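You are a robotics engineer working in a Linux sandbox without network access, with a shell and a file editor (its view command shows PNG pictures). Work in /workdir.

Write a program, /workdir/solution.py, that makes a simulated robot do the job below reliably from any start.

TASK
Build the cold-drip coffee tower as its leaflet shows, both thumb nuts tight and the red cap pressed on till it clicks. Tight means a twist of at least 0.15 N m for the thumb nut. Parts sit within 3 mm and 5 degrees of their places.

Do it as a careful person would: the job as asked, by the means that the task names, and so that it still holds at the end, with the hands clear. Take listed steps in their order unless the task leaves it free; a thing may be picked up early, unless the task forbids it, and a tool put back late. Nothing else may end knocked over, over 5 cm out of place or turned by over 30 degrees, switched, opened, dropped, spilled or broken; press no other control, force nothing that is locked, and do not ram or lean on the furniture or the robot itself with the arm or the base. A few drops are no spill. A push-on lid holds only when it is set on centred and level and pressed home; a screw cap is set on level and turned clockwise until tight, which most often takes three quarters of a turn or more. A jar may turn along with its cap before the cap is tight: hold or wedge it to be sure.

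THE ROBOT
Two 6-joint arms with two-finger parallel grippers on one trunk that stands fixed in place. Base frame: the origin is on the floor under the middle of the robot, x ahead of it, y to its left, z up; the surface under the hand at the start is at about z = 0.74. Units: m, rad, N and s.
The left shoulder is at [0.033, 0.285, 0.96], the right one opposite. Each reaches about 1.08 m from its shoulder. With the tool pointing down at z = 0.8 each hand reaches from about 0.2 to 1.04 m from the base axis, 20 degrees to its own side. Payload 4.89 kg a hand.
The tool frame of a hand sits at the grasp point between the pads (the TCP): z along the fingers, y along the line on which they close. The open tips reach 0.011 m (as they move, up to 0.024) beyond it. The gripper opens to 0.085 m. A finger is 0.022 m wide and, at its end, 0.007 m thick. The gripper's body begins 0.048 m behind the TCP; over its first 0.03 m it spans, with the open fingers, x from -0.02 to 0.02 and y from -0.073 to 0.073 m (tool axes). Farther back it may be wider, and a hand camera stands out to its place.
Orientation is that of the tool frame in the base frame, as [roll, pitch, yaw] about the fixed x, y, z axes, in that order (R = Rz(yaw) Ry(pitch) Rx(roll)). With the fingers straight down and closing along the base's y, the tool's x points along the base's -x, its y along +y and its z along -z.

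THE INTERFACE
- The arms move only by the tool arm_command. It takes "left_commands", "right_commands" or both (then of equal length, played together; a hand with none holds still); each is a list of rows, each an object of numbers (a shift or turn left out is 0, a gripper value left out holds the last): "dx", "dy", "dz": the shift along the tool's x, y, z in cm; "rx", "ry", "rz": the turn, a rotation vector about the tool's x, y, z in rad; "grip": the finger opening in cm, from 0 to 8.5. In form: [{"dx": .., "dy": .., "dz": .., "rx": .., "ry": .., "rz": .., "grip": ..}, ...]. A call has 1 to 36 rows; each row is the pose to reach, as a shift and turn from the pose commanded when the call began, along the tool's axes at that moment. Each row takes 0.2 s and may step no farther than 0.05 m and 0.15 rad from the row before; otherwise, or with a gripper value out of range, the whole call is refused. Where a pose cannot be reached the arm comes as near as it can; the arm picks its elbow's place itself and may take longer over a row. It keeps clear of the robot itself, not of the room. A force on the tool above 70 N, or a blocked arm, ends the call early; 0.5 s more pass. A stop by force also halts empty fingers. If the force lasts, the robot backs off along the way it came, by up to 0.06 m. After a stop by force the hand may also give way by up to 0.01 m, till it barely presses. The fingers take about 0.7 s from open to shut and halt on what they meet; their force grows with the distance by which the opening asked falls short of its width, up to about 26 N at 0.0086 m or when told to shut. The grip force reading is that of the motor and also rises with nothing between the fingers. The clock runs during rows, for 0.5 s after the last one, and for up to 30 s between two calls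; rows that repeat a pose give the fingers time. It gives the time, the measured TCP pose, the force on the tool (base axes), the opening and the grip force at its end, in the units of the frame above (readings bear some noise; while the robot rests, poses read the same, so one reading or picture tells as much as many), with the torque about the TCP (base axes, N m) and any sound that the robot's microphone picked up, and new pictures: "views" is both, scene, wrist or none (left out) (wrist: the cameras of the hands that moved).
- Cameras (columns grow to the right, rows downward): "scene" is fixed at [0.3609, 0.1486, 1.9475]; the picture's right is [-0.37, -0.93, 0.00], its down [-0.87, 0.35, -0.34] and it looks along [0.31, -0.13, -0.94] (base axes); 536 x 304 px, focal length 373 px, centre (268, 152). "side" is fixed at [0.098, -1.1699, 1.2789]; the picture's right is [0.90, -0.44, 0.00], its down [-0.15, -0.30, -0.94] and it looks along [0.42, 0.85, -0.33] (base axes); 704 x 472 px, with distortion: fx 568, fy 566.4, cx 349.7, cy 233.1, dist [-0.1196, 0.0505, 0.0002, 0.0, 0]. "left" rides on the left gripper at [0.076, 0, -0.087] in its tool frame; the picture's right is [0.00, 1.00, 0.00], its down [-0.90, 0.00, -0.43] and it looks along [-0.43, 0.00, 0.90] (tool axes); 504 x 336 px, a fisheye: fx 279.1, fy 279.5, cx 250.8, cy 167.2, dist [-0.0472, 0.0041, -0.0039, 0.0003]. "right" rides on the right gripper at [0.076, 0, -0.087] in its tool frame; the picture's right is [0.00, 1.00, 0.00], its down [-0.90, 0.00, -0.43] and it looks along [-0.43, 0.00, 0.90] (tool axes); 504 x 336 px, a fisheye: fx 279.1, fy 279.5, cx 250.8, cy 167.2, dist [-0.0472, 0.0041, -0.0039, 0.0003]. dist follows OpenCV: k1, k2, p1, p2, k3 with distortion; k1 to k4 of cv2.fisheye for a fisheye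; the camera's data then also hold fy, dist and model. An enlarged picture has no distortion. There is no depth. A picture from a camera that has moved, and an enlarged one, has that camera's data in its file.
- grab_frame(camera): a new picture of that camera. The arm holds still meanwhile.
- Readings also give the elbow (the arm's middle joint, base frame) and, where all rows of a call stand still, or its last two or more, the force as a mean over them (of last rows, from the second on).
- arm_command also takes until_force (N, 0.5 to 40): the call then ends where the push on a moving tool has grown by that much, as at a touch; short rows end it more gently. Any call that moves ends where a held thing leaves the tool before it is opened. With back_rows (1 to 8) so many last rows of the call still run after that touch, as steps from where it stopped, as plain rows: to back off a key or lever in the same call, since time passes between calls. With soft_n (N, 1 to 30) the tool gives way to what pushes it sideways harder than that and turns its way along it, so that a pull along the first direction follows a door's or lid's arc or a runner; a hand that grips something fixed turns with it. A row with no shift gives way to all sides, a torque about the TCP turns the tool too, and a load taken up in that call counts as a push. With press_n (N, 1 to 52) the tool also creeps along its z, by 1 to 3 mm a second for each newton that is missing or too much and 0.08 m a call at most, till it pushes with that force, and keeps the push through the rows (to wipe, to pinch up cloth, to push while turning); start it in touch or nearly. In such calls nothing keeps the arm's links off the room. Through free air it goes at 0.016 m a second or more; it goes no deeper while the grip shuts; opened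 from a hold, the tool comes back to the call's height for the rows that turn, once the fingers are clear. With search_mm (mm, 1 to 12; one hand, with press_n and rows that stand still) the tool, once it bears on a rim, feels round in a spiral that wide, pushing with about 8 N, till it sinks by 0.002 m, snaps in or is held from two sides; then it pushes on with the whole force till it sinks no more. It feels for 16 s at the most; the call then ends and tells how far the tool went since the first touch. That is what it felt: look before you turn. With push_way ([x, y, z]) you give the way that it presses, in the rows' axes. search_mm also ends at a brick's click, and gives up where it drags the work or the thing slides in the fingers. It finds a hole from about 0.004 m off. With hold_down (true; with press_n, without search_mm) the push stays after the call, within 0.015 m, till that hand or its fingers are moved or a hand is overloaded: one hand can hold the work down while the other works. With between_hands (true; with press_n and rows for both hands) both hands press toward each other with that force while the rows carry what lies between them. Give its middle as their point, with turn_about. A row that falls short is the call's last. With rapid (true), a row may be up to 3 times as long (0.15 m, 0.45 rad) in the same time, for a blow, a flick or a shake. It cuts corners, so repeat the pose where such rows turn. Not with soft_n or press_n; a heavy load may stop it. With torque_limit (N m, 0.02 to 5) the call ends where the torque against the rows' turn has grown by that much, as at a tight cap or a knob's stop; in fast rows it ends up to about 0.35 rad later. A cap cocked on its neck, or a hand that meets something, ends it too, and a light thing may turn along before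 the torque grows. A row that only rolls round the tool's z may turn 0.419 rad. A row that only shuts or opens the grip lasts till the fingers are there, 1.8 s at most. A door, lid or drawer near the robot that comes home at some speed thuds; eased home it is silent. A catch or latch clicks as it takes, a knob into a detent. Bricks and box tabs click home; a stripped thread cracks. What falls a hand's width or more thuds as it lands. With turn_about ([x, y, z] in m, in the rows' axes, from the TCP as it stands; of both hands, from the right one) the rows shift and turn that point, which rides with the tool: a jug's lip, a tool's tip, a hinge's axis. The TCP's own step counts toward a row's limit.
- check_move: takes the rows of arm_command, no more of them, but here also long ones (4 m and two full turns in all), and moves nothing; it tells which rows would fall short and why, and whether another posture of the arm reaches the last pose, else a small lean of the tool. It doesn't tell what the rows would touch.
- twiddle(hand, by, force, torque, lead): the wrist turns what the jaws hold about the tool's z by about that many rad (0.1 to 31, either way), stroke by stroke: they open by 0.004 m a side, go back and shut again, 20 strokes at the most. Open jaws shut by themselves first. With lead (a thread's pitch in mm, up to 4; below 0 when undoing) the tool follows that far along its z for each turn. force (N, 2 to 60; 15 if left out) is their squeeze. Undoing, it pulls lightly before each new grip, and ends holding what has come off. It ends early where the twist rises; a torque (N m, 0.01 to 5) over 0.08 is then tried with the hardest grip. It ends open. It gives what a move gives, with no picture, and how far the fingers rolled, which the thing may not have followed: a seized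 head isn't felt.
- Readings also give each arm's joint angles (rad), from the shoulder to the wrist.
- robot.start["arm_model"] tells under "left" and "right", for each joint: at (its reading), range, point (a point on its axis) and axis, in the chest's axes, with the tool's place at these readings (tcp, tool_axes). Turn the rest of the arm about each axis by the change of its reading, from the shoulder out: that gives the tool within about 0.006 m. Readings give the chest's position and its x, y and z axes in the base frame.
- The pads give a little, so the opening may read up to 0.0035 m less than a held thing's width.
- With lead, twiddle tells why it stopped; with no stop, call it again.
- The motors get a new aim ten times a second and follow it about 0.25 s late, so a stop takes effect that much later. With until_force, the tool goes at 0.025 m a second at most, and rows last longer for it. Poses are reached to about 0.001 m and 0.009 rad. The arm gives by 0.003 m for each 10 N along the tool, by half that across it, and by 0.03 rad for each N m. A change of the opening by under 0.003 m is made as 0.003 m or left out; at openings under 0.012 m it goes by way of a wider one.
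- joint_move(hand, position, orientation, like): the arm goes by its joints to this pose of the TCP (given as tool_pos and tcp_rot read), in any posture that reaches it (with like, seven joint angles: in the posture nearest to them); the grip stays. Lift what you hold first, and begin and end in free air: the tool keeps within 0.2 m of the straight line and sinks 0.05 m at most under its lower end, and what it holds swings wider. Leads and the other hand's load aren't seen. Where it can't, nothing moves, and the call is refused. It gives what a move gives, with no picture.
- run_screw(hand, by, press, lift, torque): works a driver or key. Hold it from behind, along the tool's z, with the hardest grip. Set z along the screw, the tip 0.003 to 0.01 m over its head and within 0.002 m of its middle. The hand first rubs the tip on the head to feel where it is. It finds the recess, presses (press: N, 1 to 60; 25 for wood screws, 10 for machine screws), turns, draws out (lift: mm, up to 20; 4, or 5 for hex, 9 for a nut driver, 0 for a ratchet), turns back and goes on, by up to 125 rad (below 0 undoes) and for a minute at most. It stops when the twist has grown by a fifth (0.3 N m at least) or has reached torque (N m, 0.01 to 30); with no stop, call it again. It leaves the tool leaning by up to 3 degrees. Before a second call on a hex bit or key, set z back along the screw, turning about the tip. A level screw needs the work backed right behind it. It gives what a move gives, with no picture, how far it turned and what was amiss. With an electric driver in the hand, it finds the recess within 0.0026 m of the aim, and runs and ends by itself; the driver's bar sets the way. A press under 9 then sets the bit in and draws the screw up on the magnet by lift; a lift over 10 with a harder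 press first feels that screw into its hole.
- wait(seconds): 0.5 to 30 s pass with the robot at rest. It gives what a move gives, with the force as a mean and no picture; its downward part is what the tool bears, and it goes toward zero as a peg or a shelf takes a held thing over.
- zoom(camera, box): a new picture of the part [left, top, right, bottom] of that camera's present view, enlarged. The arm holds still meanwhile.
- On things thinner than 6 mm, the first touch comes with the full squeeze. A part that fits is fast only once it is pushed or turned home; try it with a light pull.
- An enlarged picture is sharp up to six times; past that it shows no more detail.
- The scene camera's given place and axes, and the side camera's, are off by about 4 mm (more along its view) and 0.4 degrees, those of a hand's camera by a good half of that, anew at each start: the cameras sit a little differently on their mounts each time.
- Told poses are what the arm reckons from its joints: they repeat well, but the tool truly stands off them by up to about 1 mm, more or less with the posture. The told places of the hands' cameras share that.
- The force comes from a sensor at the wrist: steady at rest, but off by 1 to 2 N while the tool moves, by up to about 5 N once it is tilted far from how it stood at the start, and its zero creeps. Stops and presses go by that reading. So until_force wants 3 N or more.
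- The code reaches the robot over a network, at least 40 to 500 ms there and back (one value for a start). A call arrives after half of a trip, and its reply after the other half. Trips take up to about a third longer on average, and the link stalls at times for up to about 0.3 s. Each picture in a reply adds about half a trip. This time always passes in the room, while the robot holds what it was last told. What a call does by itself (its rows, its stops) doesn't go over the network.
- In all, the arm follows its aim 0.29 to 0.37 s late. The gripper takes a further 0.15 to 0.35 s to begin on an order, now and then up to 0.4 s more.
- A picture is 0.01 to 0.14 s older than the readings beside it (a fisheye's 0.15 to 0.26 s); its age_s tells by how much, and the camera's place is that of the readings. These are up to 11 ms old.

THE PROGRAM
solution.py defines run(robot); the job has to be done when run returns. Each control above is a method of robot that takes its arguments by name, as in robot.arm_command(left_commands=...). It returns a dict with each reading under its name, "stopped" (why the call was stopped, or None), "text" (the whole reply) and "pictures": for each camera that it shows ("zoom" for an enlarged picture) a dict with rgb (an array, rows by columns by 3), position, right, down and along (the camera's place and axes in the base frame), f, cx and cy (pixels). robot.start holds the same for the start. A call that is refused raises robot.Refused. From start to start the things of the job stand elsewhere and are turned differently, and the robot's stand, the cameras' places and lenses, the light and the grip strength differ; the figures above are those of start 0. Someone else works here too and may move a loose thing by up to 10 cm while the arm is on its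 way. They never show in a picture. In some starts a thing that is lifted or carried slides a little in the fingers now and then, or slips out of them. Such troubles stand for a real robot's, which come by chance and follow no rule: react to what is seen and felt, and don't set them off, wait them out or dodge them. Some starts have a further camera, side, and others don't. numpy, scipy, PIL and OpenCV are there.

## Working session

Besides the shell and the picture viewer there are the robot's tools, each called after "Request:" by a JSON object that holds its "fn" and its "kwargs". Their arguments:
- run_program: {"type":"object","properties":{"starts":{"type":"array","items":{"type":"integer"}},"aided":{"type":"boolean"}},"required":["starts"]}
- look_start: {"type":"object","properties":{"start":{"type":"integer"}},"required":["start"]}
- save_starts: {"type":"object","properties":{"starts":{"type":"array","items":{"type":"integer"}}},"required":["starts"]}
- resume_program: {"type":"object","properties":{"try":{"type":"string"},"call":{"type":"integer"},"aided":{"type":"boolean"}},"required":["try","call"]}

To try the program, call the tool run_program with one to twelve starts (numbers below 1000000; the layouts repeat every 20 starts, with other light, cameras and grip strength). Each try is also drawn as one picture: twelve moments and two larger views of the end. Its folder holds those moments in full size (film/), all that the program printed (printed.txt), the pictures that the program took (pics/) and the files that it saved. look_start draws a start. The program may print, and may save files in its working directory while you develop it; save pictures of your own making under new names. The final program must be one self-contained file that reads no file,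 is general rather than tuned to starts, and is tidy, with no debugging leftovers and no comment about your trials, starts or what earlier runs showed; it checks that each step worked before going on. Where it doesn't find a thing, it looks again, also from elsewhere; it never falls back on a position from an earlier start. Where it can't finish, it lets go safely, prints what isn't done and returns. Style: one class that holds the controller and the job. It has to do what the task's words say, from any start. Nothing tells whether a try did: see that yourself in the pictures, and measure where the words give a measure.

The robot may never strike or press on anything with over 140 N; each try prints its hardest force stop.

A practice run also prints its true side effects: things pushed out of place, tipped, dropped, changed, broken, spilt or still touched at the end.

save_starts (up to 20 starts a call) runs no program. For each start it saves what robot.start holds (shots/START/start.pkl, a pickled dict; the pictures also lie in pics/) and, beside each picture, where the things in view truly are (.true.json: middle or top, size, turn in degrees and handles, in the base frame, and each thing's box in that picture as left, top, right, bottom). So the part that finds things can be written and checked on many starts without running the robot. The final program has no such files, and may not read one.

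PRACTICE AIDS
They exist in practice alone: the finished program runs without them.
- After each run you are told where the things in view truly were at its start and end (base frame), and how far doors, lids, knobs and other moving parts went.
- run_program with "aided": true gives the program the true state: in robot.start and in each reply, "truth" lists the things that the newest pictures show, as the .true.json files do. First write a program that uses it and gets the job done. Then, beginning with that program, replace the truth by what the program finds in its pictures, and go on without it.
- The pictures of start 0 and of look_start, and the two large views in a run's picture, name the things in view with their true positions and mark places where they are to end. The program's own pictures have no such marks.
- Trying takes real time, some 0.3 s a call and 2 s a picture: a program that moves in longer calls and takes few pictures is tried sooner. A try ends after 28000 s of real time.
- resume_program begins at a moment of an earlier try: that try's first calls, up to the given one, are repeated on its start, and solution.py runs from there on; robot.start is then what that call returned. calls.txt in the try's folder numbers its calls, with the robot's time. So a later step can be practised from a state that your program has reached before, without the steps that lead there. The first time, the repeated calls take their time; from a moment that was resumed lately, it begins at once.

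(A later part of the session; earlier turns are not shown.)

```bash
cd /workdir && sed -n 900,1500p core.py
```

```text
            middles = [middle_of(thing) for thing in finds]
            near = [np.linalg.norm(middle - middles[0]) < 0.035 for middle in middles]
            if not finds or self.examine(list(compress(finds, near))):
                return
            finds = list(compress(finds, np.logical_not(near)))

    def search(self, step):
        """Looks for the parts whose place is not known, in ever more pictures."""
        self.bumps, views = self.bumps[:0], []
        toward = self.last_seen[step.kind][1, 3] if step.kind in self.last_seen else SIDES[step.hand]
        for wide, hand in product((False, True), sorted(SIDES, key=lambda hand: -toward * SIDES[hand])):
            views += self.survey(hand, wide)
            for part in self.loose():
                showing = self.showing(views, part, 0.9)
                if showing and not self.confirm(part, showing, 0.005, (0.001, 0.02)):
                    self.forget(part)
            for kind in self.missing():
                self.recover(self.chart(views), kind)
            if step.kind not in self.missing():
                return

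    def move_tower(self, pose):
        """Takes it that the base, with all that is built on it, has slid to this pose."""
        base = self.tower[0].pose
        change = nudged(base, difference(pose, base) * [1, 1, 0, 0, 0, 1]) @ np.linalg.inv(base)
        for thing in self.tower.values():
            thing.pose = change @ thing.pose

    def follow_tower(self, views):
        """Measures where the tower stands by its base; tells whether the pictures show that."""
        base = self.tower[0]
        before = base.pose
        shown = self.fit(base, views, 0.007, (0.001, 0.003)).mean() > 0.65
        after, base.pose = base.pose, before
        if shown:
            self.move_tower(after)
        return shown

    def find_tower(self, hand):
        """Finds the tower anew, not far from where it stood."""
        before, views = self.tower[0].pose, self.survey(hand)
        known, self.things = self.things, self.loose()
        guesses, self.things = self.base_guesses(views), known
        for pose in guesses:
            self.move_tower(pose if pose[:3, 0] @ before[:3, 0] > 0 else pose @ turn(z=np.pi))
            if np.linalg.norm(pose[:2, 3] - before[:2, 3]) < 0.2 and self.follow_tower(self.showing(views, self.tower[0])):
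                return
        self.move_tower(before)

    def check_tower(self, step):
        """Measures the tower with empty hands; what the step builds on is built again if it is gone."""
        views = self.circle(step.hand, self.tower.values())
        if not self.follow_tower(views):
            self.find_tower(step.hand)
            views = self.circle(step.hand, self.tower.values())
        for number in filter(None, step.on):
            if not self.confirm(self.tower[number], views, 0.005, (0.002, 0.02)):
                self.forget(self.tower.pop(number))

    # ---- Planning ----

    def seat(self, step):
        """Where the step's part belongs, going by the parts that it sits on."""
        along = step.x - np.mean([STEPS[i].x for i in step.on])
        spots = np.array([self.tower[i].pose @ [along, 0, step.z - STEPS[i].z, 1] for i in step.on])
        x, y = spots[0, :2] - spots[-1, :2] if 'shelf' in step.kind else self.tower[0].pose[:2, 0]
        return shift(*spots.mean(0)[:2], TABLE + step.z) @ turn(z=np.arctan2(y, x))

    def maps(self, part):
        """What a hand that goes for this part should keep above, and how much each matters."""
        heights = self.obstacles(part)
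        return [(20, widened(heights, 1)), (3, widened(self.heights(self.trays), 1)), (4, widened(heights, 2)),
                (1.5, widened(heights, 4)), (0.5, widened(heights, 7))]

    def awkwardness(self, hand, poses, opening, maps, lift):
        """What speaks against each tool pose: things in the way, reach up to lift above it, lean, roll."""
        lean, raised = np.arccos(np.clip(-poses[:, 2, 2], -1, 1)), shift(z=lift) @ poses
        arm = arm_state(hand, raised)
        cost = 0.15 * abs(arm.roll) + 30 * np.maximum(0.04 - arm.spare, 0) + 8 * np.maximum(lean - 0.8, 0)
        able = (lean < 1.02) & reachable(hand, poses) & reachable(hand, raised, 0.004)
        if maps:
            points = carried(poses[able], hand_points(round(opening, 3)))
            cells = cells_of(points)
            for weight, heights in maps:
                cost[able] += weight * np.clip((heights[cells] - points[..., 2]).max(-1) / 0.003, 0, 1)
            cost[able] += 20 * (wrist_room(maps[-1][1], hand, poses[able]) < 0)
        return cost + 100 * ~able

    def placing(self, step, held, opening, maps):
        """The cost of seating a part that is held by this tool pose, and the best turn of the seat."""
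        seat = self.seat(step)
        entry = maps[0][1][cells_of(carried(seat, surface(step.kind, 5)))].max() - seat[2, 3]
        poses = seat @ spins(step.kind) @ held
        cost = self.awkwardness(step.hand, poses, opening, maps, entry + 0.02)
        ahead = shift(z=entry + 0.03) @ poses @ shift(x=-0.07)
        cost += 2 * ~reachable(step.hand, ahead) * ('shelf' not in step.kind)
        return cost.min(), spins(step.kind)[cost.argmin()]

    def assigned(self, step):
        """The step with its least cost, given to the other hand if only that one gets at the seat."""
        maps, options = self.maps(None), [Record(**{**vars(step), 'hand': hand}) for hand in SIDES]
        for option in options:
            option.cost = min(grip.cost + self.placing(option, grip.pose, grip.width + 0.005, maps)[0]
                              for grip in grips(step.kind))
        return min(options, key=lambda option: option.cost + 15 * (option.hand != step.hand))

    def stands(self, step, found, maps):
        """Poses between the trays, as upright as the part was found, and how ill each suits the next grip."""
        left, right = (tray.pose[:2, 3] for tray in self.trays)
        spots = np.array([shift(x + (left[0] + right[0]) / 2, y) for x in np.linspace(-0.11, 0.15, 8)
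                          for y in np.linspace(right[1] + 0.18, left[1] - 0.18, 7)])
        turns = np.array([turn(z=heading) for heading in np.linspace(0, 2 * np.pi, 16, endpoint=False)])
        grip, poses, costs = grips(step.kind)[0], [], []
        for rank, tilt in enumerate(tilt for tilt in tilts(step.kind)[:2] if np.cos(tilt) > found[2, 2] - 0.5):
            resting = (spots[:, None] @ turns @ rests(step.kind, tilt, TABLE)[0]).reshape(-1, 4, 4)
            middle = surface(step.kind, 5).mean(0)
            hands = resting @ (hand_pose(middle, 0, tilt - 0.8) @ shift(z=-0.035) if tilt else grip.pose)
            cost = self.awkwardness(step.hand, hands, grip.opening, maps, 0.1).reshape(len(spots), -1)
            cost = (cost if tilt else cost.min(1, keepdims=True) + 0 * cost).ravel() + 7 * rank
            costs.append(cost + 100 * (headroom(widened(maps[-1][1], 7), resting, surface(step.kind, 8)) < -0.002))
            poses.append(resting)
        return Record(poses=np.vstack(poses), costs=np.hstack(costs))

    def standing(self, hand, held, opening, stands, maps):
        """The cost of putting down a part that is held by this tool pose, and the best stand for it."""
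        poses = stands.poses @ held
        likely = np.argsort(stands.costs + self.awkwardness(hand, poses, opening, [], 0.1))[:64]
        cost = stands.costs[likely] + self.awkwardness(hand, poses[likely], opening, maps, 0.1)
        return cost.min(), stands.poses[likely[cost.argmin()]]

    def best_grip(self, hands, part, choices, maps, afterwards):
        """The grip that costs least, counting what afterwards asks for getting rid of the part."""
        best, poses = Record(total=np.inf), part.pose @ spins(part.kind)
        lift = max(TABLE + 0.13 - carried(part.pose, surface(part.kind, 5))[:, 2].min(), 0.03)
        for grip, hand in product(sorted(choices, key=lambda grip: grip.cost), hands):
            if grip.cost < best.total - 0.3:
                cost = grip.cost + self.awkwardness(hand, poses @ grip.pose, grip.opening, maps, lift)
                total = cost.min() + (afterwards(hand, grip) if cost.min() < min(best.total, 100) else 100)
                if total < best.total:
                    best = Record(total=total, hand=hand, part=part, pose=poses[cost.argmin()], grip=grip)
        return best

    def plan(self, step, part):
        """How to take the part: straight to its seat, or else to a better place on the table."""
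        maps = self.maps(part)
        plan = self.best_grip([step.hand], part, grips(part.kind), maps,
                              lambda hand, grip: self.placing(step, grip.pose, grip.width + 0.005, maps)[0])
        plan.direct = True
        if plan.total > step.cost + 15:
            stands = self.stands(step, part.pose, maps)
            detour = self.best_grip(SIDES, part, grips(part.kind) + side_grips(part.kind), maps,
                                    lambda hand, grip: self.standing(hand, grip.pose, grip.opening, stands, maps)[0])
            detour.direct, detour.total = False, detour.total + step.cost + 12
            plan = min(plan, detour, key=lambda option: option.total)
        return plan

    def clarity(self, thing, tool, opening):
        """How well the edges that a hand's camera would see fix the thing in its least sure direction."""
        eye = (tool @ CAMERA)[:3, 3]
        points, ways = self.visible(thing, eye, tool, opening, 3)
        normals = np.cross(ways, points - eye)[(abs(fisheye(tool, points) - [252, 168]) < [240, 158]).all(1)]
        level = normals[:, :2] / (np.linalg.norm(normals, axis=1)[:, None] + 1e-9)
        return np.linalg.eigvalsh(level.T @ level)[0]

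    def outlook(self, hand, goal, things):
        """The tool pose near goal from which the camera sees the things best past the load."""
        heights = widened(self.obstacles(), 7) + 0.02
        points, best, most = self.bulk(hand, self.opening(hand)), goal, 0
        for ahead, aside, above in product((0, 0.04, 0.07, 0.095), (0, 0.06, -0.06, 0.1, -0.1), (0, 0.04)):
            pose = goal @ shift(-ahead, aside)
            pose[2, 3] = goal[2, 3]
            pose = shift(z=above - min(headroom(heights, pose, points), 0)) @ pose
            self.load.part.pose = pose @ self.load.offset
            score = min(self.clarity(thing, pose, self.opening(hand)) for thing in things)
            score *= (1 - 3 * np.hypot(ahead - 0.075, aside) - 2 * above) * reachable(hand, pose)
            if score > most:
                best, most = pose, score
        self.load.part.pose = self.tool(hand) @ self.load.offset
        return best

    # ---- Handling ----

    def look_again(self, hand, part, views):
        """Looks at a loose part once more and refines its pose."""
        before = part.pose
        views.append(self.look(hand, part))
        if not self.confirm(part, views[-1:], 0.007, (0.002, 0.03), [shift(z=z) @ before for z in (-0.0025, 0.0025)]):
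            self.forget(part)
            raise RuntimeError('it is not where it was seen')
        if np.linalg.norm(part.pose[:2, 3] - before[:2, 3]) > 0.003:
            del views[:-1]
        self.confirm(part, views, 0.002, (0.002, 0.05))

    def reach_for(self, plan):
        """Brings the open fingers down beside the part, watching it on the way."""
        hand, part, grip = plan.hand, plan.part, plan.grip
        part.pose, views, points = plan.pose, [], hand_points(round(grip.opening, 3))
        self.make_way(hand)
        self.travel(hand, part.pose @ grip.pose, grip.opening)
        depth = -headroom(widened(self.heights([part]), 6), part.pose @ grip.pose, points)
        for above in (depth + 0.012, 0):
            self.look_again(hand, part, views)
            goal = shift(z=above) @ part.pose @ grip.pose
            over = shift(z=self.tool(hand)[2, 3] - goal[2, 3]) @ goal
            self.move(hand, over)
            if over[2, 3] > goal[2, 3] and self.feel(hand, goal) and self.tool(hand)[2, 3] > goal[2, 3] + 0.003:
                points = carried(self.tool(hand), points)
                self.bumps = np.vstack([self.bumps, points[points[:, 2] < points[:, 2].min() + 0.006] + [0, 0, 0.002]])
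                raise RuntimeError('something is in the way of the fingers')
        self.look_again(hand, part, views)

    def pick(self, plan):
        """Takes the part in the hand."""
        hand, part, grip = plan.hand, plan.part, plan.grip
        self.reach_for(plan)
        self.grip(hand, grip.width - 0.004 if part.kind == 'collar' else 0)
        if abs(self.opening(hand) - grip.width + 0.001) > 0.004:
            self.grip(hand, grip.opening)
            self.forget(part)
            raise RuntimeError('the fingers did not close on it')
        offset = np.linalg.inv(self.tool(hand)) @ part.pose
        self.load = Record(hand=hand, part=part, width=grip.width, offset=offset, skew=np.eye(4),
                           found=part.pose, returnable=plan.direct)
        self.inspect()
        if part.kind == 'collar':
            # The soft collar looks displaced when it is squeezed; only later changes count.
            centred = shift(y=-offset[1, 3]) @ offset
            self.load.skew, self.load.offset = np.linalg.inv(self.load.offset) @ centred, centred

    def inspect(self):
        """Measures how the part sits in the hand, where it may have slid; tells whether it was seen."""
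        load, tool = self.load, self.tool(self.load.hand)
        view, held = self.look(load.hand, load.part), load.offset @ np.linalg.inv(load.skew)
        pads = shift(z=fingertip(load.width) - 0.012)

        def slid(drops, swings):
            return [shift(z=-drop) @ tool @ pads @ turn(y=swing) @ np.linalg.inv(pads) @ held
                    for drop, swing in product(drops, swings)]

        near = slid((0, 0.003, 0.006, 0.01, -0.003, -0.006), [0]) + slid([0], (0.08, -0.08))
        quality = self.best_fit(load.part, [view], 0.005, (0.002, 0.04), near)
        if quality < 0.75:
            far = slid((0, 0.005, 0.01, 0.016), (0, 0.1, -0.1, 0.2, -0.2, 0.35, -0.35))
            quality = self.best_fit(load.part, [view], 0.005, (0.002, 0.04), [load.part.pose, *far])
        if quality > 0.45:
            load.offset = np.linalg.inv(tool) @ load.part.pose @ load.skew
        load.part.pose = tool @ load.offset
        return quality > 0.45

    def release(self, gap=0.005):
        load, self.load = self.load, None
        self.grip(load.hand, min(load.width + gap, 0.085))

    def put_down(self, step):
        """Sets the part that a hand holds back where it was, or on the table as nearly upright as can be."""
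        load, maps = self.load, self.maps(self.load.part)
        held, stand = np.linalg.inv(load.offset), load.found
        back, load.returnable = load.returnable, False
        if not back:
            stand = self.standing(load.hand, held, load.width + 0.014, self.stands(step, load.found, maps), maps)[1]
        self.travel(load.hand, stand @ held)
        self.inspect()
        goal = stand @ np.linalg.inv(load.offset)
        for above in (0.045, 0.035):
            self.move(load.hand, shift(z=above) @ goal)
        self.feel(load.hand, shift(z=-0.01) @ goal, 0.0025)
        if back and self.tool(load.hand)[2, 3] > goal[2, 3] + 0.005:
            raise RuntimeError('it does not go back to its place')
        load.part.pose = settled(step.kind, load.part.pose, carried(stand, surface(step.kind, 5))[:, 2].min())
        self.release(0.016)
        self.rise(load.hand, 0.03)

    def sight(self, step, spin):
        """Measures what the part is to sit on, looking past the part in the hand."""
        hand, members = step.hand, [self.tower[i] for i in step.on]
        self.travel(hand, self.outlook(hand, self.seat(step) @ spin @ np.linalg.inv(self.load.offset), members))
        if step.on == [0]:
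            shown = self.follow_tower([self.look(hand, *members)])
        else:
            shown = all(self.confirm(member, [self.look(hand, member)], 0.004, (0.001, 0.005)) for member in members)
        if not shown:
            self.put_down(step)
            self.check_tower(step)
            raise RuntimeError('its seat was not where it was expected')

    def is_in(self, step, part, lead_in=0.0):
        """Tells whether the part, as last measured, is in its seat or no more than lead_in above it."""
        off = part.pose[:3, 3] - self.seat(step)[:3, 3]
        return np.hypot(*off[:2]) < 0.003 and -0.004 < off[2] < lead_in + 0.003 and part.pose[2, 2] > np.cos(0.07)

    def place(self, step):
        """Lowers the part that the hand holds into its seat, till it is felt to rest there."""
        hand, part = step.hand, self.load.part
        spin = self.placing(step, np.linalg.inv(self.load.offset), self.load.width + 0.005, self.maps(part))[1]

        def goal(above):
            return shift(z=above) @ self.seat(step) @ spin @ np.linalg.inv(self.load.offset)

        def is_down():
            return part.pose[2, 3] - self.seat(step)[2, 3] < LEAD_INS.get(step.kind, 0) + 0.003

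        for attempt in range(3):
            self.sight(step, spin)
            entry = -headroom(self.obstacles(), self.seat(step), surface(part.kind, 4))
            self.travel(hand, goal(entry + 0.02))
            if not self.inspect():
                raise RuntimeError('it has shifted in the fingers')
            for above in (0.008, 0.004):
                self.move(hand, goal(entry + above))
            if not self.feel(hand, goal(-0.006), 0.0025):
                # A lightly held part that meets something slides in the fingers instead.
                self.inspect()
            elif attempt and not is_down():
                self.press(hand, 8, search_mm=4)
                self.feel(hand, shift(z=goal(-0.006)[2, 3] - self.tool(hand)[2, 3]) @ self.tool(hand), 0.0025)
            if is_down():
                return
            self.rise(hand, goal(entry + 0.01)[2, 3] - self.tool(hand)[2, 3])
        raise RuntimeError('it does not go into its seat')

    def verify(self, step, part):
        """Looks whether the part has stayed in its seat; forgets its place if it is not seen."""
        before = part.pose
        starts = [shift(z=z) @ before for z in (self.seat(step)[2, 3] - before[2, 3], 0.003)]
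        self.rise(step.hand, 0.03)
        if not self.confirm(part, [self.look(step.hand, part)], 0.004, (0.002, 0.04), starts):
            starts += [rocked(part.kind, before, *tip) for tip in product((-0.25, 0, 0.25), repeat=2)]
            if not self.confirm(part, self.circle(step.hand, [part]), 0.006, (0.004, 0.08), starts):
                self.forget(part)
                raise RuntimeError('it is no longer in its seat')
        if not self.is_in(step, part):
            raise RuntimeError('it is not fully in its seat')

    def tighten(self, step):
        """Screws down the nut that the fingers hold or flank on its stud."""
        hand, seat = step.hand, self.seat(step)
        centred = hand_pose(seat[:3, 3] + [0, 0, 0.007 + fingertip(0.025)], 0)
        if self.load:
            centred[:2, 3], self.load = (self.tool(hand) @ shift(z=fingertip(0.025)))[:2, 3], None
        centred = centred @ turn(z=-arm_state(hand, centred).roll)

        def twiddle(by):
            stopped = self.call('twiddle', hand=hand, by=by, lead=1.25, torque=0.25)['stopped']
            self.move(hand, centred, 0.038)
            return 'torque' in str(stopped) or 'too hard' in str(stopped)

        if not any(twiddle(14.0) for _ in range(2)):
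            # The thread's drag twists the post in its socket and the nut would clamp it so.
            # Drawing the shelf round the same way meanwhile lets both spring back square.
            aside = shift(*seat[:3, 1] * -np.sign(step.x) * 0.0055) @ centred
            for _ in range(4):
                self.move(hand, centred @ turn(z=-2.6))
                self.grip(hand, 0)
                self.move(hand, aside @ turn(z=-2.6))
                stopped = self.follow(hand, [aside @ turn(z=roll) for roll in np.arange(-2.5, 2.6, 0.1)],
                                      torque_limit=0.2)
                self.move(hand, shift(*centred[:3, 3] - aside[:3, 3]) @ self.tool(hand))
                self.grip(hand, 0.038)
                if stopped:
                    break
            self.move(hand, centred)
            if not any(twiddle(6.0) for _ in range(4)):
                raise RuntimeError('the nut does not get tight')

    def press_cap(self, step):
        """Starts the cap on the stem if the hand holds it, then presses on its top till it clicks."""
        hand, self.sounds = step.hand, []
        if self.load:
            self.feel(hand, shift(z=-0.012) @ self.tool(hand), 0.002, 12)
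            self.release(0.012)
        top = self.tool(hand)
        lowest = [-0.011 * np.clip(top[2, 0] / 0.2, -1, 1), 0, fingertip(0)]
        top[:3, 3] = self.seat(step)[:3, 3] + [0, 0, 0.0172] - top[:3, :3] @ lowest
        self.rise(hand, top[2, 3] + 0.016 - self.tool(hand)[2, 3])
        self.move(hand, shift(z=0.016) @ top)
        self.grip(hand, 0)
        self.feel(hand, shift(z=-0.006) @ top, 0.002)
        for force in (20, 35, 50):
            if not any('snap' in sound or 'click' in sound for sound in self.sounds):
                self.press(hand, force)
        self.rise(hand, 0.02)
        self.grip(hand, 0.04)

    def base_shift(self):
        """The least shift of the base that brings the tower's top as far within reach as it can be."""
        base = self.tower[0]
        crowded = widened(self.obstacles(base), 6) > TABLE
        foot = carried(base.pose, surface('base', 8))
        front = min(foot[:, 0].min(), *(tray.pose[0, 3] - 0.18 for tray in self.trays))
        tops = [('right', 0.074, 0.32), ('right', -0.074, 0.32), ('right', 0, 0.41), ('left', 0, 0.42)]

        def cost(way):
            blocked = np.array([crowded[cells_of(foot + way * t)].sum() for t in (0, 0.5, 1)])
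            if blocked.max() > blocked[0] or foot[:, 0].min() + way[0] < front:
                return np.inf
            spares = [arm_state(hand, hand_pose((base.pose @ [x, 0, z, 1])[:3] + way, 0)).spare for hand, x, z in tops]
            return np.linalg.norm(way) + 5 * np.maximum(0.015 - np.array(spares), 0).sum()

        return min(np.array([(-x, y, 0) for x in range(22) for y in range(-14, 15)]) / 100, key=cost)

    def fetch_base(self):
        """Draws the base nearer by its ring if it stands too far away."""
        base, angles = self.tower[0], np.linspace(0, 2 * np.pi, 24, endpoint=False)
        for _ in range(4):
            way = self.base_shift()
            if np.linalg.norm(way) < 0.015:
                return
            hand, maps = 'left' if base.pose[1, 3] > 0 else 'right', self.maps(base)
            rings = np.array([hand_pose([0, 0, 0.022 + fingertip(0.082)], np.arctan2(-way[0], way[1]) + angle)
                              for angle in angles])
            cost = sum(self.awkwardness(hand, shift(*base.pose[:3, 3] + way * t) @ rings, 0.082, maps, 0.1)
                       for t in (0, 0.5, 1))
            ring = rings[np.argmin(cost + 12 * abs(np.sin(angles)))]
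            self.make_way(hand)
            self.travel(hand, shift(*base.pose[:3, 3]) @ ring, 0.082)
            if self.follow_tower([self.look(hand, base)]):
                self.drag(hand, shift(*base.pose[:3, 3]) @ ring, way)
            if not self.follow_tower([self.look(hand, base)]):
                self.find_tower(hand)

    def drag(self, hand, ring, way):
        """Grips the base's ring, with the hand at this pose, and slides the base along the way."""
        self.move(hand, shift(z=0.03) @ ring)
        self.feel(hand, shift(z=-0.006) @ ring, 0.0025)
        if self.tool(hand)[2, 3] < ring[2, 3] + 0.0025:
            self.rise(hand, 0.0025)
            self.grip(hand, 0)
            start = self.tool(hand)
            self.feel(hand, shift(*way * (1 + 0.004 / np.linalg.norm(way))) @ start, force=25)
            self.move_tower(shift(*self.tool(hand)[:2, 3] - start[:2, 3]) @ self.tower[0].pose)
            self.grip(hand, 0.085)
        self.rise(hand, 0.12)

    # ---- The job ----

    def fetch(self, step):
        """Takes a part for this step in its hand, setting it upright or nearer first if need be."""
        for _ in range(4):
            if step.kind in self.missing():
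                self.search(step)
            plans = [self.plan(step, part) for part in self.loose() if part.kind == step.kind]
            if not plans:
                self.mistakes = []
                raise RuntimeError('it is not to be found')
            plan = min(plans, key=lambda plan: plan.total)
            if plan.total > 100:
                self.forget(plan.part)
                raise RuntimeError('it is out of reach')
            self.pick(plan)
            if plan.direct:
                return plan.part
            self.put_down(step)
        raise RuntimeError('it does not stay upright')

    def mount(self, step):
        """Does one step of the leaflet."""
        if step.kind == 'base':
            return self.take_stock()
        if self.load:
            self.put_down(self.assigned(step))
        if len(self.tower) == 1:
            self.fetch_base()
        step = self.assigned(step)
        part = next((part for part in self.loose() if part.kind == step.kind
                     and self.is_in(step, part, LEAD_INS.get(step.kind, 0))), None)
        if part:
            self.reach_for(self.best_grip([step.hand], part, grips(part.kind), self.maps(part), lambda *_: 0))
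        else:
            part = self.fetch(step)
            self.place(step)
        if step.kind == 'nut':
            self.tighten(step)
        elif step.kind == 'cap':
            self.press_cap(step)
        elif self.load:
            self.release()
        self.verify(step, part)
        self.tower[step.number], self.mistakes, self.bumps = part, [], self.bumps[:0]

    def attempt(self, name, action, *arguments):
        """Runs an action and tells whether it went through."""
        try:
            action(*arguments)
            return True
        except Exception as trouble:
            print(f'{name}: {trouble}')
            return False

    def build(self):
        """Builds as much of the tower as can be built, then lets go and clears the hands."""
        attempts = Counter()
        while self.pending() and attempts[self.pending()[0].number] < 10:
            step = self.pending()[0]
            attempts[step.number] += 1
            self.attempt(step.kind, self.mount, step)
        if self.pending():
            print('Not done:', ', '.join(step.kind for step in self.pending()))
        for _ in range(3):
            if self.load:
                self.attempt('letting go', self.put_down, self.pending()[0])
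        for hand in SIDES:
            if not self.attempt('clearing the hands', self.park, hand):
                self.attempt('clearing the hands', self.rise, hand, 0.05)


def run(robot):
    TowerBuilder(robot).build()
```

```bash
cd /workdir && cat dev_tail.py && cat mk.py && cat drop.py && cat st.py
```

```text
# ---------------- development hooks ----------------
import time as _time, pickle as _pickle, base64 as _b64, zlib as _zlib, traceback as _tb
np.set_printoptions(precision=1, suppress=True, linewidth=220)
_RESUME = None
_STOP = 99
_KEYS = ('mounts', 'tints', 'things', 'tower', 'load', 'trays', 'bumps', 'mistakes', 'last_seen')
_NAMES = {'drip tower base': 'base', 'small carafe': 'carafe', 'drip collar': 'collar', 'amber grounds glass': 'amber glass', 'stone filter': 'filter', 'drip spreader': 'spreader', 'blue water glass': 'blue glass', 'drip valve': 'valve', 'tank lid': 'lid', 'thumb nut': 'nut'}
def _d(a, b):
    d = difference(a, b); return '[%.1f %.1f %.1f|%.1f %.1f %.1f]' % (*(d[:3] * 1e3), *np.degrees(d[3:]))
def _p(a): return '(%.1f %.1f %.1f t%.1f)' % (*(a[:3, 3] * 1e3), np.degrees(np.arccos(np.clip(a[2, 2], -1, 1))))
class _Stop(BaseException): pass
class Dev(TowerBuilder):
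    n = 0; depth = 0; quiet = 0; nov = 0; truth = {}; events = []; tried = 0
    def log(self, *a):
        print('%4d %5.0f ' % (self.n, self.readings.get('time', 0)) + ' ' * self.depth + ' '.join(str(x) for x in a), file=self.f, flush=True)
    def save(self, name):
        _pickle.dump((self.n, {k: getattr(self, k) for k in _KEYS}), open('state_%s.pkl' % name, 'wb'))
    def call(self, control, **k):
        self.n += 1
        try: r = super().call(control, **k); err = None
        except RuntimeError as e: r = self.readings; err = e
        except self.robot.Refused as e: self.log('REFUSED', control, e); raise
        if r.get('truth'): self.truth = r['truth']
        hand = k.get('hand') or ('left' if 'left_commands' in k else 'right')
        if control not in ('zoom', 'grab_frame'):
            t = r['text']; snd = [l for l in t.split('\n') if l.lower().startswith(('sound', 'heard', 'microphone'))]
            if r['stopped'] or control != 'arm_command' or len(k) > 1 or snd:
                self.log('CALL', control, {a: b for a, b in k.items() if 'commands' not in a}, 'stopped=', str(r['stopped']).replace('the force on the tool changed by as much as was asked', 'TOUCH').split(';')[0], _p(self.tool(hand)), 'F', np.array(r[hand + '_wrist_force']), 'T', r[hand + '_torque'], 'w %.1f' % (self.opening(hand) * 1e3), snd or '')
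            if control != 'arm_command' or 'search_mm' in k or 'press_n' in k: self.log('TEXT', ' / '.join(l for l in t.split('\n') if not l.startswith(('left_', 'right_', 'chest', 'time'))))
        if err: raise err
        return r
    def view(self, hand, picture):
        v = super().view(hand, picture); v.rgb = picture['rgb']; v.n = self.n; return v
    def best_fit(self, thing, views, reach, spread, starts):
        self.quiet += 1; q = super().best_fit(thing, views, reach, spread, starts); self.quiet -= 1
        return self.report(thing, views, q, starts[0])
    def fit(self, thing, views, reach, spread):
        before = thing.pose
        s = super().fit(thing, views, reach, spread); self.report(thing, views, s.mean(), before); return s
    def report(self, thing, views, q, before):
        if not self.quiet:
            tr = ''
            c = carried(thing.pose, np.array([[0, 0, surface(thing.kind, 5)[:, 2].max() / 2]]))[0]
            ds = [c - t['centre'] for t in self.truth if _NAMES.get(t['name'], t['name']) == thing.kind and 'centre' in t]
            if ds: tr = 'err %s' % (min(ds, key=np.linalg.norm) * 1e3)
            self.log('fit', thing.kind, [v.n for v in views], 'q%.2f' % q, _d(thing.pose, before), _p(thing.pose), tr)
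            if len(views) == 1:
                v = views[0]; im = np.ascontiguousarray(v.rgb).copy(); eye = self.camera(v)[:3, 3]
                P, _ = self.visible(thing, eye, v.tool, v.opening, max(.8, 9 * np.linalg.norm(thing.pose[:3, 3] - eye) / v.lens[0, 0] / MM))
                if len(P):
                    for u in np.clip(self.project(v, P), -50, 2000): cv2.circle(im, tuple(int(x) for x in u * 16), 12, (0, 255, 0), -1, cv2.LINE_AA, 4)
                cv2.imwrite('ov_%04d_%s.jpg' % (v.n, thing.kind.replace(' ', '')), im[..., ::-1], [cv2.IMWRITE_JPEG_QUALITY, 85])
                self.fits.append(dict(n=v.n, kind=thing.kind, pose=thing.pose, before=before, q=q, hand=v.hand, told=v.told, tool=v.tool, opening=v.opening, mount=self.mounts[v.hand], held=bool(self.load and self.load.part is thing), placed=any(thing is t for t in self.tower.values()), truth=[t for t in self.truth if _NAMES.get(t['name'], t['name']) == thing.kind], lens=v.lens, others=[(t.kind, t.pose) for t in self.things if t is not thing]))
        return q
    def mount(self, step):
        i = step.number
        self.tried = self.tried + 1 if getattr(self, 'last', None) == i else 0; self.last = i
        self.save('%02d' % i + ('_%d' % self.tried if self.tried else ''))
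        if i >= _STOP: raise _Stop
        self.log('=== STEP', i, step.kind, self.tried)
        try: return super().mount(step)
        except Exception as e:
            if not isinstance(e, RuntimeError): self.log(_tb.format_exc()); self.events.append('EXC@%d' % self.n)
            self.log('TROUBLE', str(e).split(';')[0], [f.name for f in _tb.extract_tb(e.__traceback__) if f.name not in ('f', 'mount', 'call')]); raise
    def attempt(self, name, action, *a):
        import io, contextlib
        out = io.StringIO()
        with contextlib.redirect_stdout(out): r = super().attempt(name, action, *a)
        if not r: self.events.append('[%s@%d]' % (out.getvalue().strip().replace(': it ', ':')[:32], self.n))
        return r
def _wrap(name, quiet=False, show=None):
    inner = getattr(Dev, name, None)
    if inner is None: return
    def f(self, *a, **k):
        self.depth += 1; self.quiet += quiet; t0 = _time.process_time()
        try: r = inner(self, *a, **k)
        finally: self.depth -= 1; self.quiet -= quiet
        s = show(self, r, *a) if show else r
        t0 = _time.process_time() - t0
        if name in ('search', 'examine') and self.truth: self.log('TRUTH', [(t['centre'], t.get('tilt')) for t in self.truth if 'centre' in t and _NAMES.get(t['name'], t['name']) == self.pending()[0].kind])
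        if s is not None: self.log(name, '->', s, 'cpu %.0f' % t0 if t0 > 3 else '')
        if r is False or r is np.False_: self.events.append('%s@%d/%d' % (name, len(self.tower), self.n))
        return r
    setattr(Dev, name, f)
_wrap('find', True, lambda s, r, c, k, t, l: (k, round(t, 2), round(l, 3), r and ('%.2f' % r.score, _p(r.pose))))
_wrap('find_trays', True, lambda s, r, c: [_p(t.pose) for t in s.trays])
_wrap('solve_mount', True, lambda s, r, h, v, b: (h, round(r * 1e3, 2), _d(s.mounts[h], np.eye(4)), _p(b.pose)))
_wrap('plan', False, lambda s, r, st, p: 'total %.1f' % r.total + (' %s direct %s cost %.1f grip %s open %.0f heading %.0f' % (r.hand, r.direct, r.grip.cost, _p(r.grip.pose), r.grip.opening * 1e3, np.degrees(np.arctan2(r.pose[1, 0], r.pose[0, 0]))) if r.total < np.inf else ''))
_wrap('base_shift', False, lambda s, r: r * 1e3)
_wrap('outlook', False, lambda s, r, h, g, t: _d(r, g))
_wrap('travel', False, lambda s, r, h, g, *a: _d(s.tool(h), g) if np.hypot(*difference(s.tool(h), g)[:2]) > .004 else None)
_wrap('grip', False, lambda s, r, h, o: '%.1f asked %.1f force %s' % (s.opening(h) * 1e3, o * 1e3, s.readings[h + '_grasp_force']))
_wrap('inspect', False, lambda s, r: (r, s.load and _p(s.load.offset), s.load and np.degrees(s.load.offset[:2, 2])))
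_wrap('place', False, lambda s, r, st: s.load and _d(s.load.part.pose, s.seat(st)))
_wrap('standing', False, lambda s, r, *a: None)
_wrap('put_down', False, lambda s, r, st: [(t.kind, _p(t.pose)) for t in s.loose() if t.kind == st.kind])
_wrap('search', False, lambda s, r, st: [(t.kind, _p(t.pose)) for t in s.loose() if t.kind == st.kind])
_wrap('verify', False, lambda s, r, st, p: _d(p.pose, s.seat(st)))
_wrap('examine', False, lambda s, r, rv: (r, [_p(x.pose) for x in rv], r and _p(s.things[-1].pose)))
_wrap('assigned', False, lambda s, r, st: None if r.hand == st.hand else 'OTHER HAND')
for _n in ('pick', 'follow_tower', 'calibrate', 'take_stock', 'tighten', 'press_cap', 'fetch_base', 'find_tower', 'check_tower'): _wrap(_n)
def run(robot):
    t0 = _time.time(); b = Dev(robot); b.f = open('log.txt', 'w'); b.fits = []; b.events = []
    if _RESUME:
        b.n, state = _pickle.loads(_zlib.decompress(_b64.b64decode(_RESUME))); b.__dict__.update(state)
    try: b.build()
    except _Stop: pass
    except Exception: print(_tb.format_exc()[-600:]); b.log(_tb.format_exc())
    _pickle.dump(b.fits, open('fits.pkl', 'wb')); b.save('end')
    print('steps', len(b.tower), 'real', round(_time.time() - t0), ' '.join(b.events))
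"""mk.py [stop=N] [resume=runs/X/state_NN.pkl] [tail=file]"""
import sys,pickle,base64,zlib
a=dict(x.split('=') for x in sys.argv[1:])
t=open('dev_tail.py').read()
if 'stop' in a: t=t.replace('_STOP = 99','_STOP = '+a['stop'])
if 'resume' in a:
    raw=open(a['resume'],'rb').read(); print('resume at call',pickle.loads(raw)[0])
    t=t.replace('_RESUME = None','_RESUME = '+repr(base64.b64encode(zlib.compress(raw))))
if 'tail' in a: t+=open(a['tail']).read()
src=open('core.py').read()+t; compile(src,'solution.py','exec'); open('solution.py','w').write(src)


import random as _random
_rng = _random.Random()
_P = 0.45
_follow, _pick = Dev.follow, Dev.pick
def _pick2(self, plan):
    _pick(self, plan)
    n = self.pending()[0].number; self.dropped = getattr(self, 'dropped', set())
    if n not in self.dropped and _rng.random() < _P: self.fuse = _rng.randint(3, 16)
    self.dropped.add(n)
def _follow2(self, hand, poses, opening=None, **o):
    fuse = getattr(self, 'fuse', None)
    if fuse is None or not self.load or o: self.fuse = None; return _follow(self, hand, poses, opening, **o)
    if fuse >= len(poses): self.fuse -= len(poses); return _follow(self, hand, poses, opening)
    self.fuse = None; load, self.load = self.load, None
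    back, rows = np.linalg.inv(self.tool(hand)), []
    for i, pose in enumerate(poses[:fuse + 4]):
        rows.append(dict(zip(('dx', 'dy', 'dz', 'rx', 'ry', 'rz'), map(float, difference(back @ pose, np.eye(4)) * [100, 100, 100, 1, 1, 1]))))
        if i >= fuse: rows[-1]['grip'] = min(8.5, load.width * 100 + 1.5)
    self.call('arm_command', **{hand + '_commands': rows})
    load.part.pose = self.tool(hand) @ load.offset; self.forget(load.part); self.log('TESTDROP', load.part.kind, _p(load.part.pose))
    raise RuntimeError('test drop')
Dev.pick, Dev.follow = _pick2, _follow2
from off import *
import pickle
def state(run,name):
    b=bot(); n,st=pickle.load(open('runs/%s/state_%s.pkl'%(run,name),'rb')); b.__dict__.update(st); return b
def P(a): return '(%.1f %.1f %.1f t%.1f)' % (*(a[:3, 3] * 1e3), np.degrees(np.arccos(np.clip(a[2, 2], -1, 1))))
```

```bash
cd /workdir && cat off.py stock.py t12.py ed.py lg.sh; ls runs | tail -30; ls shots | head -30; nproc; free -g
```

```text
import json,time,sys,numpy as np
from PIL import Image
from core import *
from shots import shots
from truth import truth
np.set_printoptions(precision=2,suppress=True,linewidth=200)
NAMES={'drip tower base':'base','small carafe':'carafe','drip collar':'collar','amber grounds glass':'amber glass','stone filter':'filter','drip spreader':'spreader','blue water glass':'blue glass','drip valve':'valve','tank lid':'lid','thumb nut':'nut'}
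def bot(cls=TowerBuilder): return cls(Record(start={}))
def loadview(b,hand,f,opening=0.085):
    c=json.load(open(f[:-4]+'.json')); c['rgb']=np.array(Image.open(f).convert('RGB'))
    told=shift(*c['position']); told[:3,:3]=Rotation.from_matrix(np.array([c['right'],c['down'],c['along']]).T).as_matrix()
    T=told@np.linalg.inv(CAMERA)
    b.readings.update({hand+'_tool_pos':T[:3,3],hand+'_tcp_rot':Rotation.from_matrix(T[:3,:3]).as_euler('xyz'),hand+'_grip_width':opening})
    v=b.view(hand,c); v.rgb=c['rgb']; return v
def true_things(s):
    return [Record(kind=NAMES.get(t['name'],t['name']),pose=shift(*t['centre'][:2],t['centre'][2]-t['size'][2]/2)@turn(z=np.radians(t['yaw'])),tilt=t['tilt']) for t in truth(s)]
def overlay(b,v,things,k=2,col=(0,255,0)):
    im=cv2.resize(v.rgb,None,fx=k,fy=k,interpolation=cv2.INTER_CUBIC)
    for t in things:
        eye=b.camera(v)[:3,3]; P,_=b.visible(t,eye,v.tool,v.opening,max(.8,7*np.linalg.norm(t.pose[:3,3]-eye)/v.lens[0,0]/MM))
        if len(P):
            for u in np.clip(b.project(v,P),-50,2000): cv2.circle(im,tuple(int(x) for x in((u+.5)*k-.5)*16),14,col,-1,cv2.LINE_AA,4)
    return im
"""stock.py RUN... : offline stock-taking from a run's survey pictures"""
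from off import *
import pickle,glob
def load(run):
    b=bot(); n,st=pickle.load(open('runs/%s/state_01.pkl'%run,'rb'))
    b.mounts=st['mounts']
    fs=sorted(glob.glob('runs/%s/pics/*_zoom.png'%run))[:20]
    views=[loadview(b,'left' if i<10 else 'right',f) for i,f in enumerate(fs)]
    return b,st,views
if __name__=='__main__':
    b,st,views=load(sys.argv[1])
    chart=b.chart(views); b.things=[st['tower'][0]]; b.tower={0:st['tower'][0]}; b.find_trays(chart)
    b.things=[t for t in st['things'] if 'post' not in t.kind]
    for kind in ('lower post','upper post'):
        for match,pose in b.guesses(chart,kind,rests(kind,0,TABLE+.003),12):
            t=Record(kind=kind,pose=pose); c=b.colour(views,t)
            if c is None: continue
            unlike=np.sum(((c-COLOURS[kind])/[.06,.06,.2])**2)
            q=b.best_fit(t,b.showing(views,t),.007,(.004,.06),[rocked(kind,t.pose,*tip) for tip in TIPS])
            print(kind,'%.2f'%match,pose[:3,3]*1e3,c,'unlike %.1f'%unlike,'q %.2f'%q,t.pose[:3,3]*1e3)
from off import *
def synth(s):
    b=bot(); T=true_things(s); base=[t for t in T if t.kind=='base'][0]; base.pose[2,3]=TABLE
    P=[t for t in T if 'post' in t.kind]; 
    xs=np.median([t.pose[0,3] for t in P]); ys=np.median([t.pose[1,3] for t in P])
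    v=[t for t in T if t.kind=='valve'][0]; yaw=np.arctan2(v.pose[1,0],v.pose[0,0])+np.pi/2
    b.trays=[Record(kind='tray',pose=shift(*v.pose[:2,3],TABLE)@turn(z=yaw)@shift(-.055,.095)),Record(kind='tray',pose=shift(xs-.12,ys+.005,TABLE))]
    rt=b.trays[1].pose
    T+= [Record(kind='nut',pose=rt@shift(-.14,-.066,.004)),Record(kind='cap',pose=rt@shift(-.12,-.1,.004)@shift(0,0.1,0))]
    b.things=T; b.tower={0:base}; return b
if __name__=='__main__':
  for s in map(int,sys.argv[1:]):
    t0=time.time(); b=synth(s); way=b.base_shift(); out=[]
    if np.linalg.norm(way)>=.015: b.tower[0].pose=shift(*way)@b.tower[0].pose
    for st in STEPS[1:]:
        a=b.assigned(st); ps=[b.plan(a,p) for p in b.loose() if p.kind==st.kind]
        if not ps: out.append(st.kind+' missing'); p=Record(kind=st.kind,pose=b.seat(a)); b.things.append(p); b.tower[st.number]=p; continue
        p=min(ps,key=lambda p:p.total)
        if p.total>3 or a.hand!=st.hand: out.append('%s %.0f%s%s'%(st.kind,p.total,'' if a.hand==st.hand else ' OTHER','' if p.direct else ' detour'))
        p.part.pose=b.seat(a); b.tower[st.number]=p.part
    print(s,round(time.time()-t0),b.tower[0].pose[:2,3],way[:2],' | '.join(out),flush=True)
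class Ed:
    def __init__(s,f='core.py'): s.f=f; s.t=open(f).read()
    def rep(s,a,b,n=1):
        assert s.t.count(a)==n,(s.t.count(a),a); s.t=s.t.replace(a,b)
    def cut(s,a,b,new):
        assert s.t.count(a)==1,(s.t.count(a),a); i=s.t.index(a); j=s.t.index(b,i+len(a)) if b else len(s.t); s.t=s.t[:i]+new+s.t[j:]
    def save(s): compile(s.t,s.f,'exec'); open(s.f,'w').write(s.t)
#!/bin/bash
# lg.sh RUN from to : condensed log between call numbers
awk -v a=$2 -v b=$3 '$1>=a && $1<=b' runs/$1/log.txt | grep -v "until_force.*stopped= None\|fit .*\[[0-9]*, \|follow_tower -> True\|TEXT" | sed -e "s/CALL arm_command//; s/'until_force'/uf/; s/stopped= stopped in //; s/ T \[[^]]*\]//; s/np.True_/True/; s/np.False_/False/; s/array//; s/  */ /g" | cut -c1-${4:-170}
013_start7
013_start8
014_start10
014_start13
014_start3
014_start8
015_start10
016_start10
017_start10
018_start10
019_start10
020_start23
020_start25
020_start26
020_start29
021_start24
021_start25
021_start28
021_start32
021_start35
021_start36
022_start21
022_start25
022_start27
022_start28
022_start32
022_start33
022_start35
022_start44
023_start27
0
1
10
11
12
13
14
15
16
17
18
19
2
3
4
5
6
7
8
9
2
               total        used        free      shared  buff/cache   available
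Mem:               3           0           3           0           0           3
Swap:              0           0           0
```

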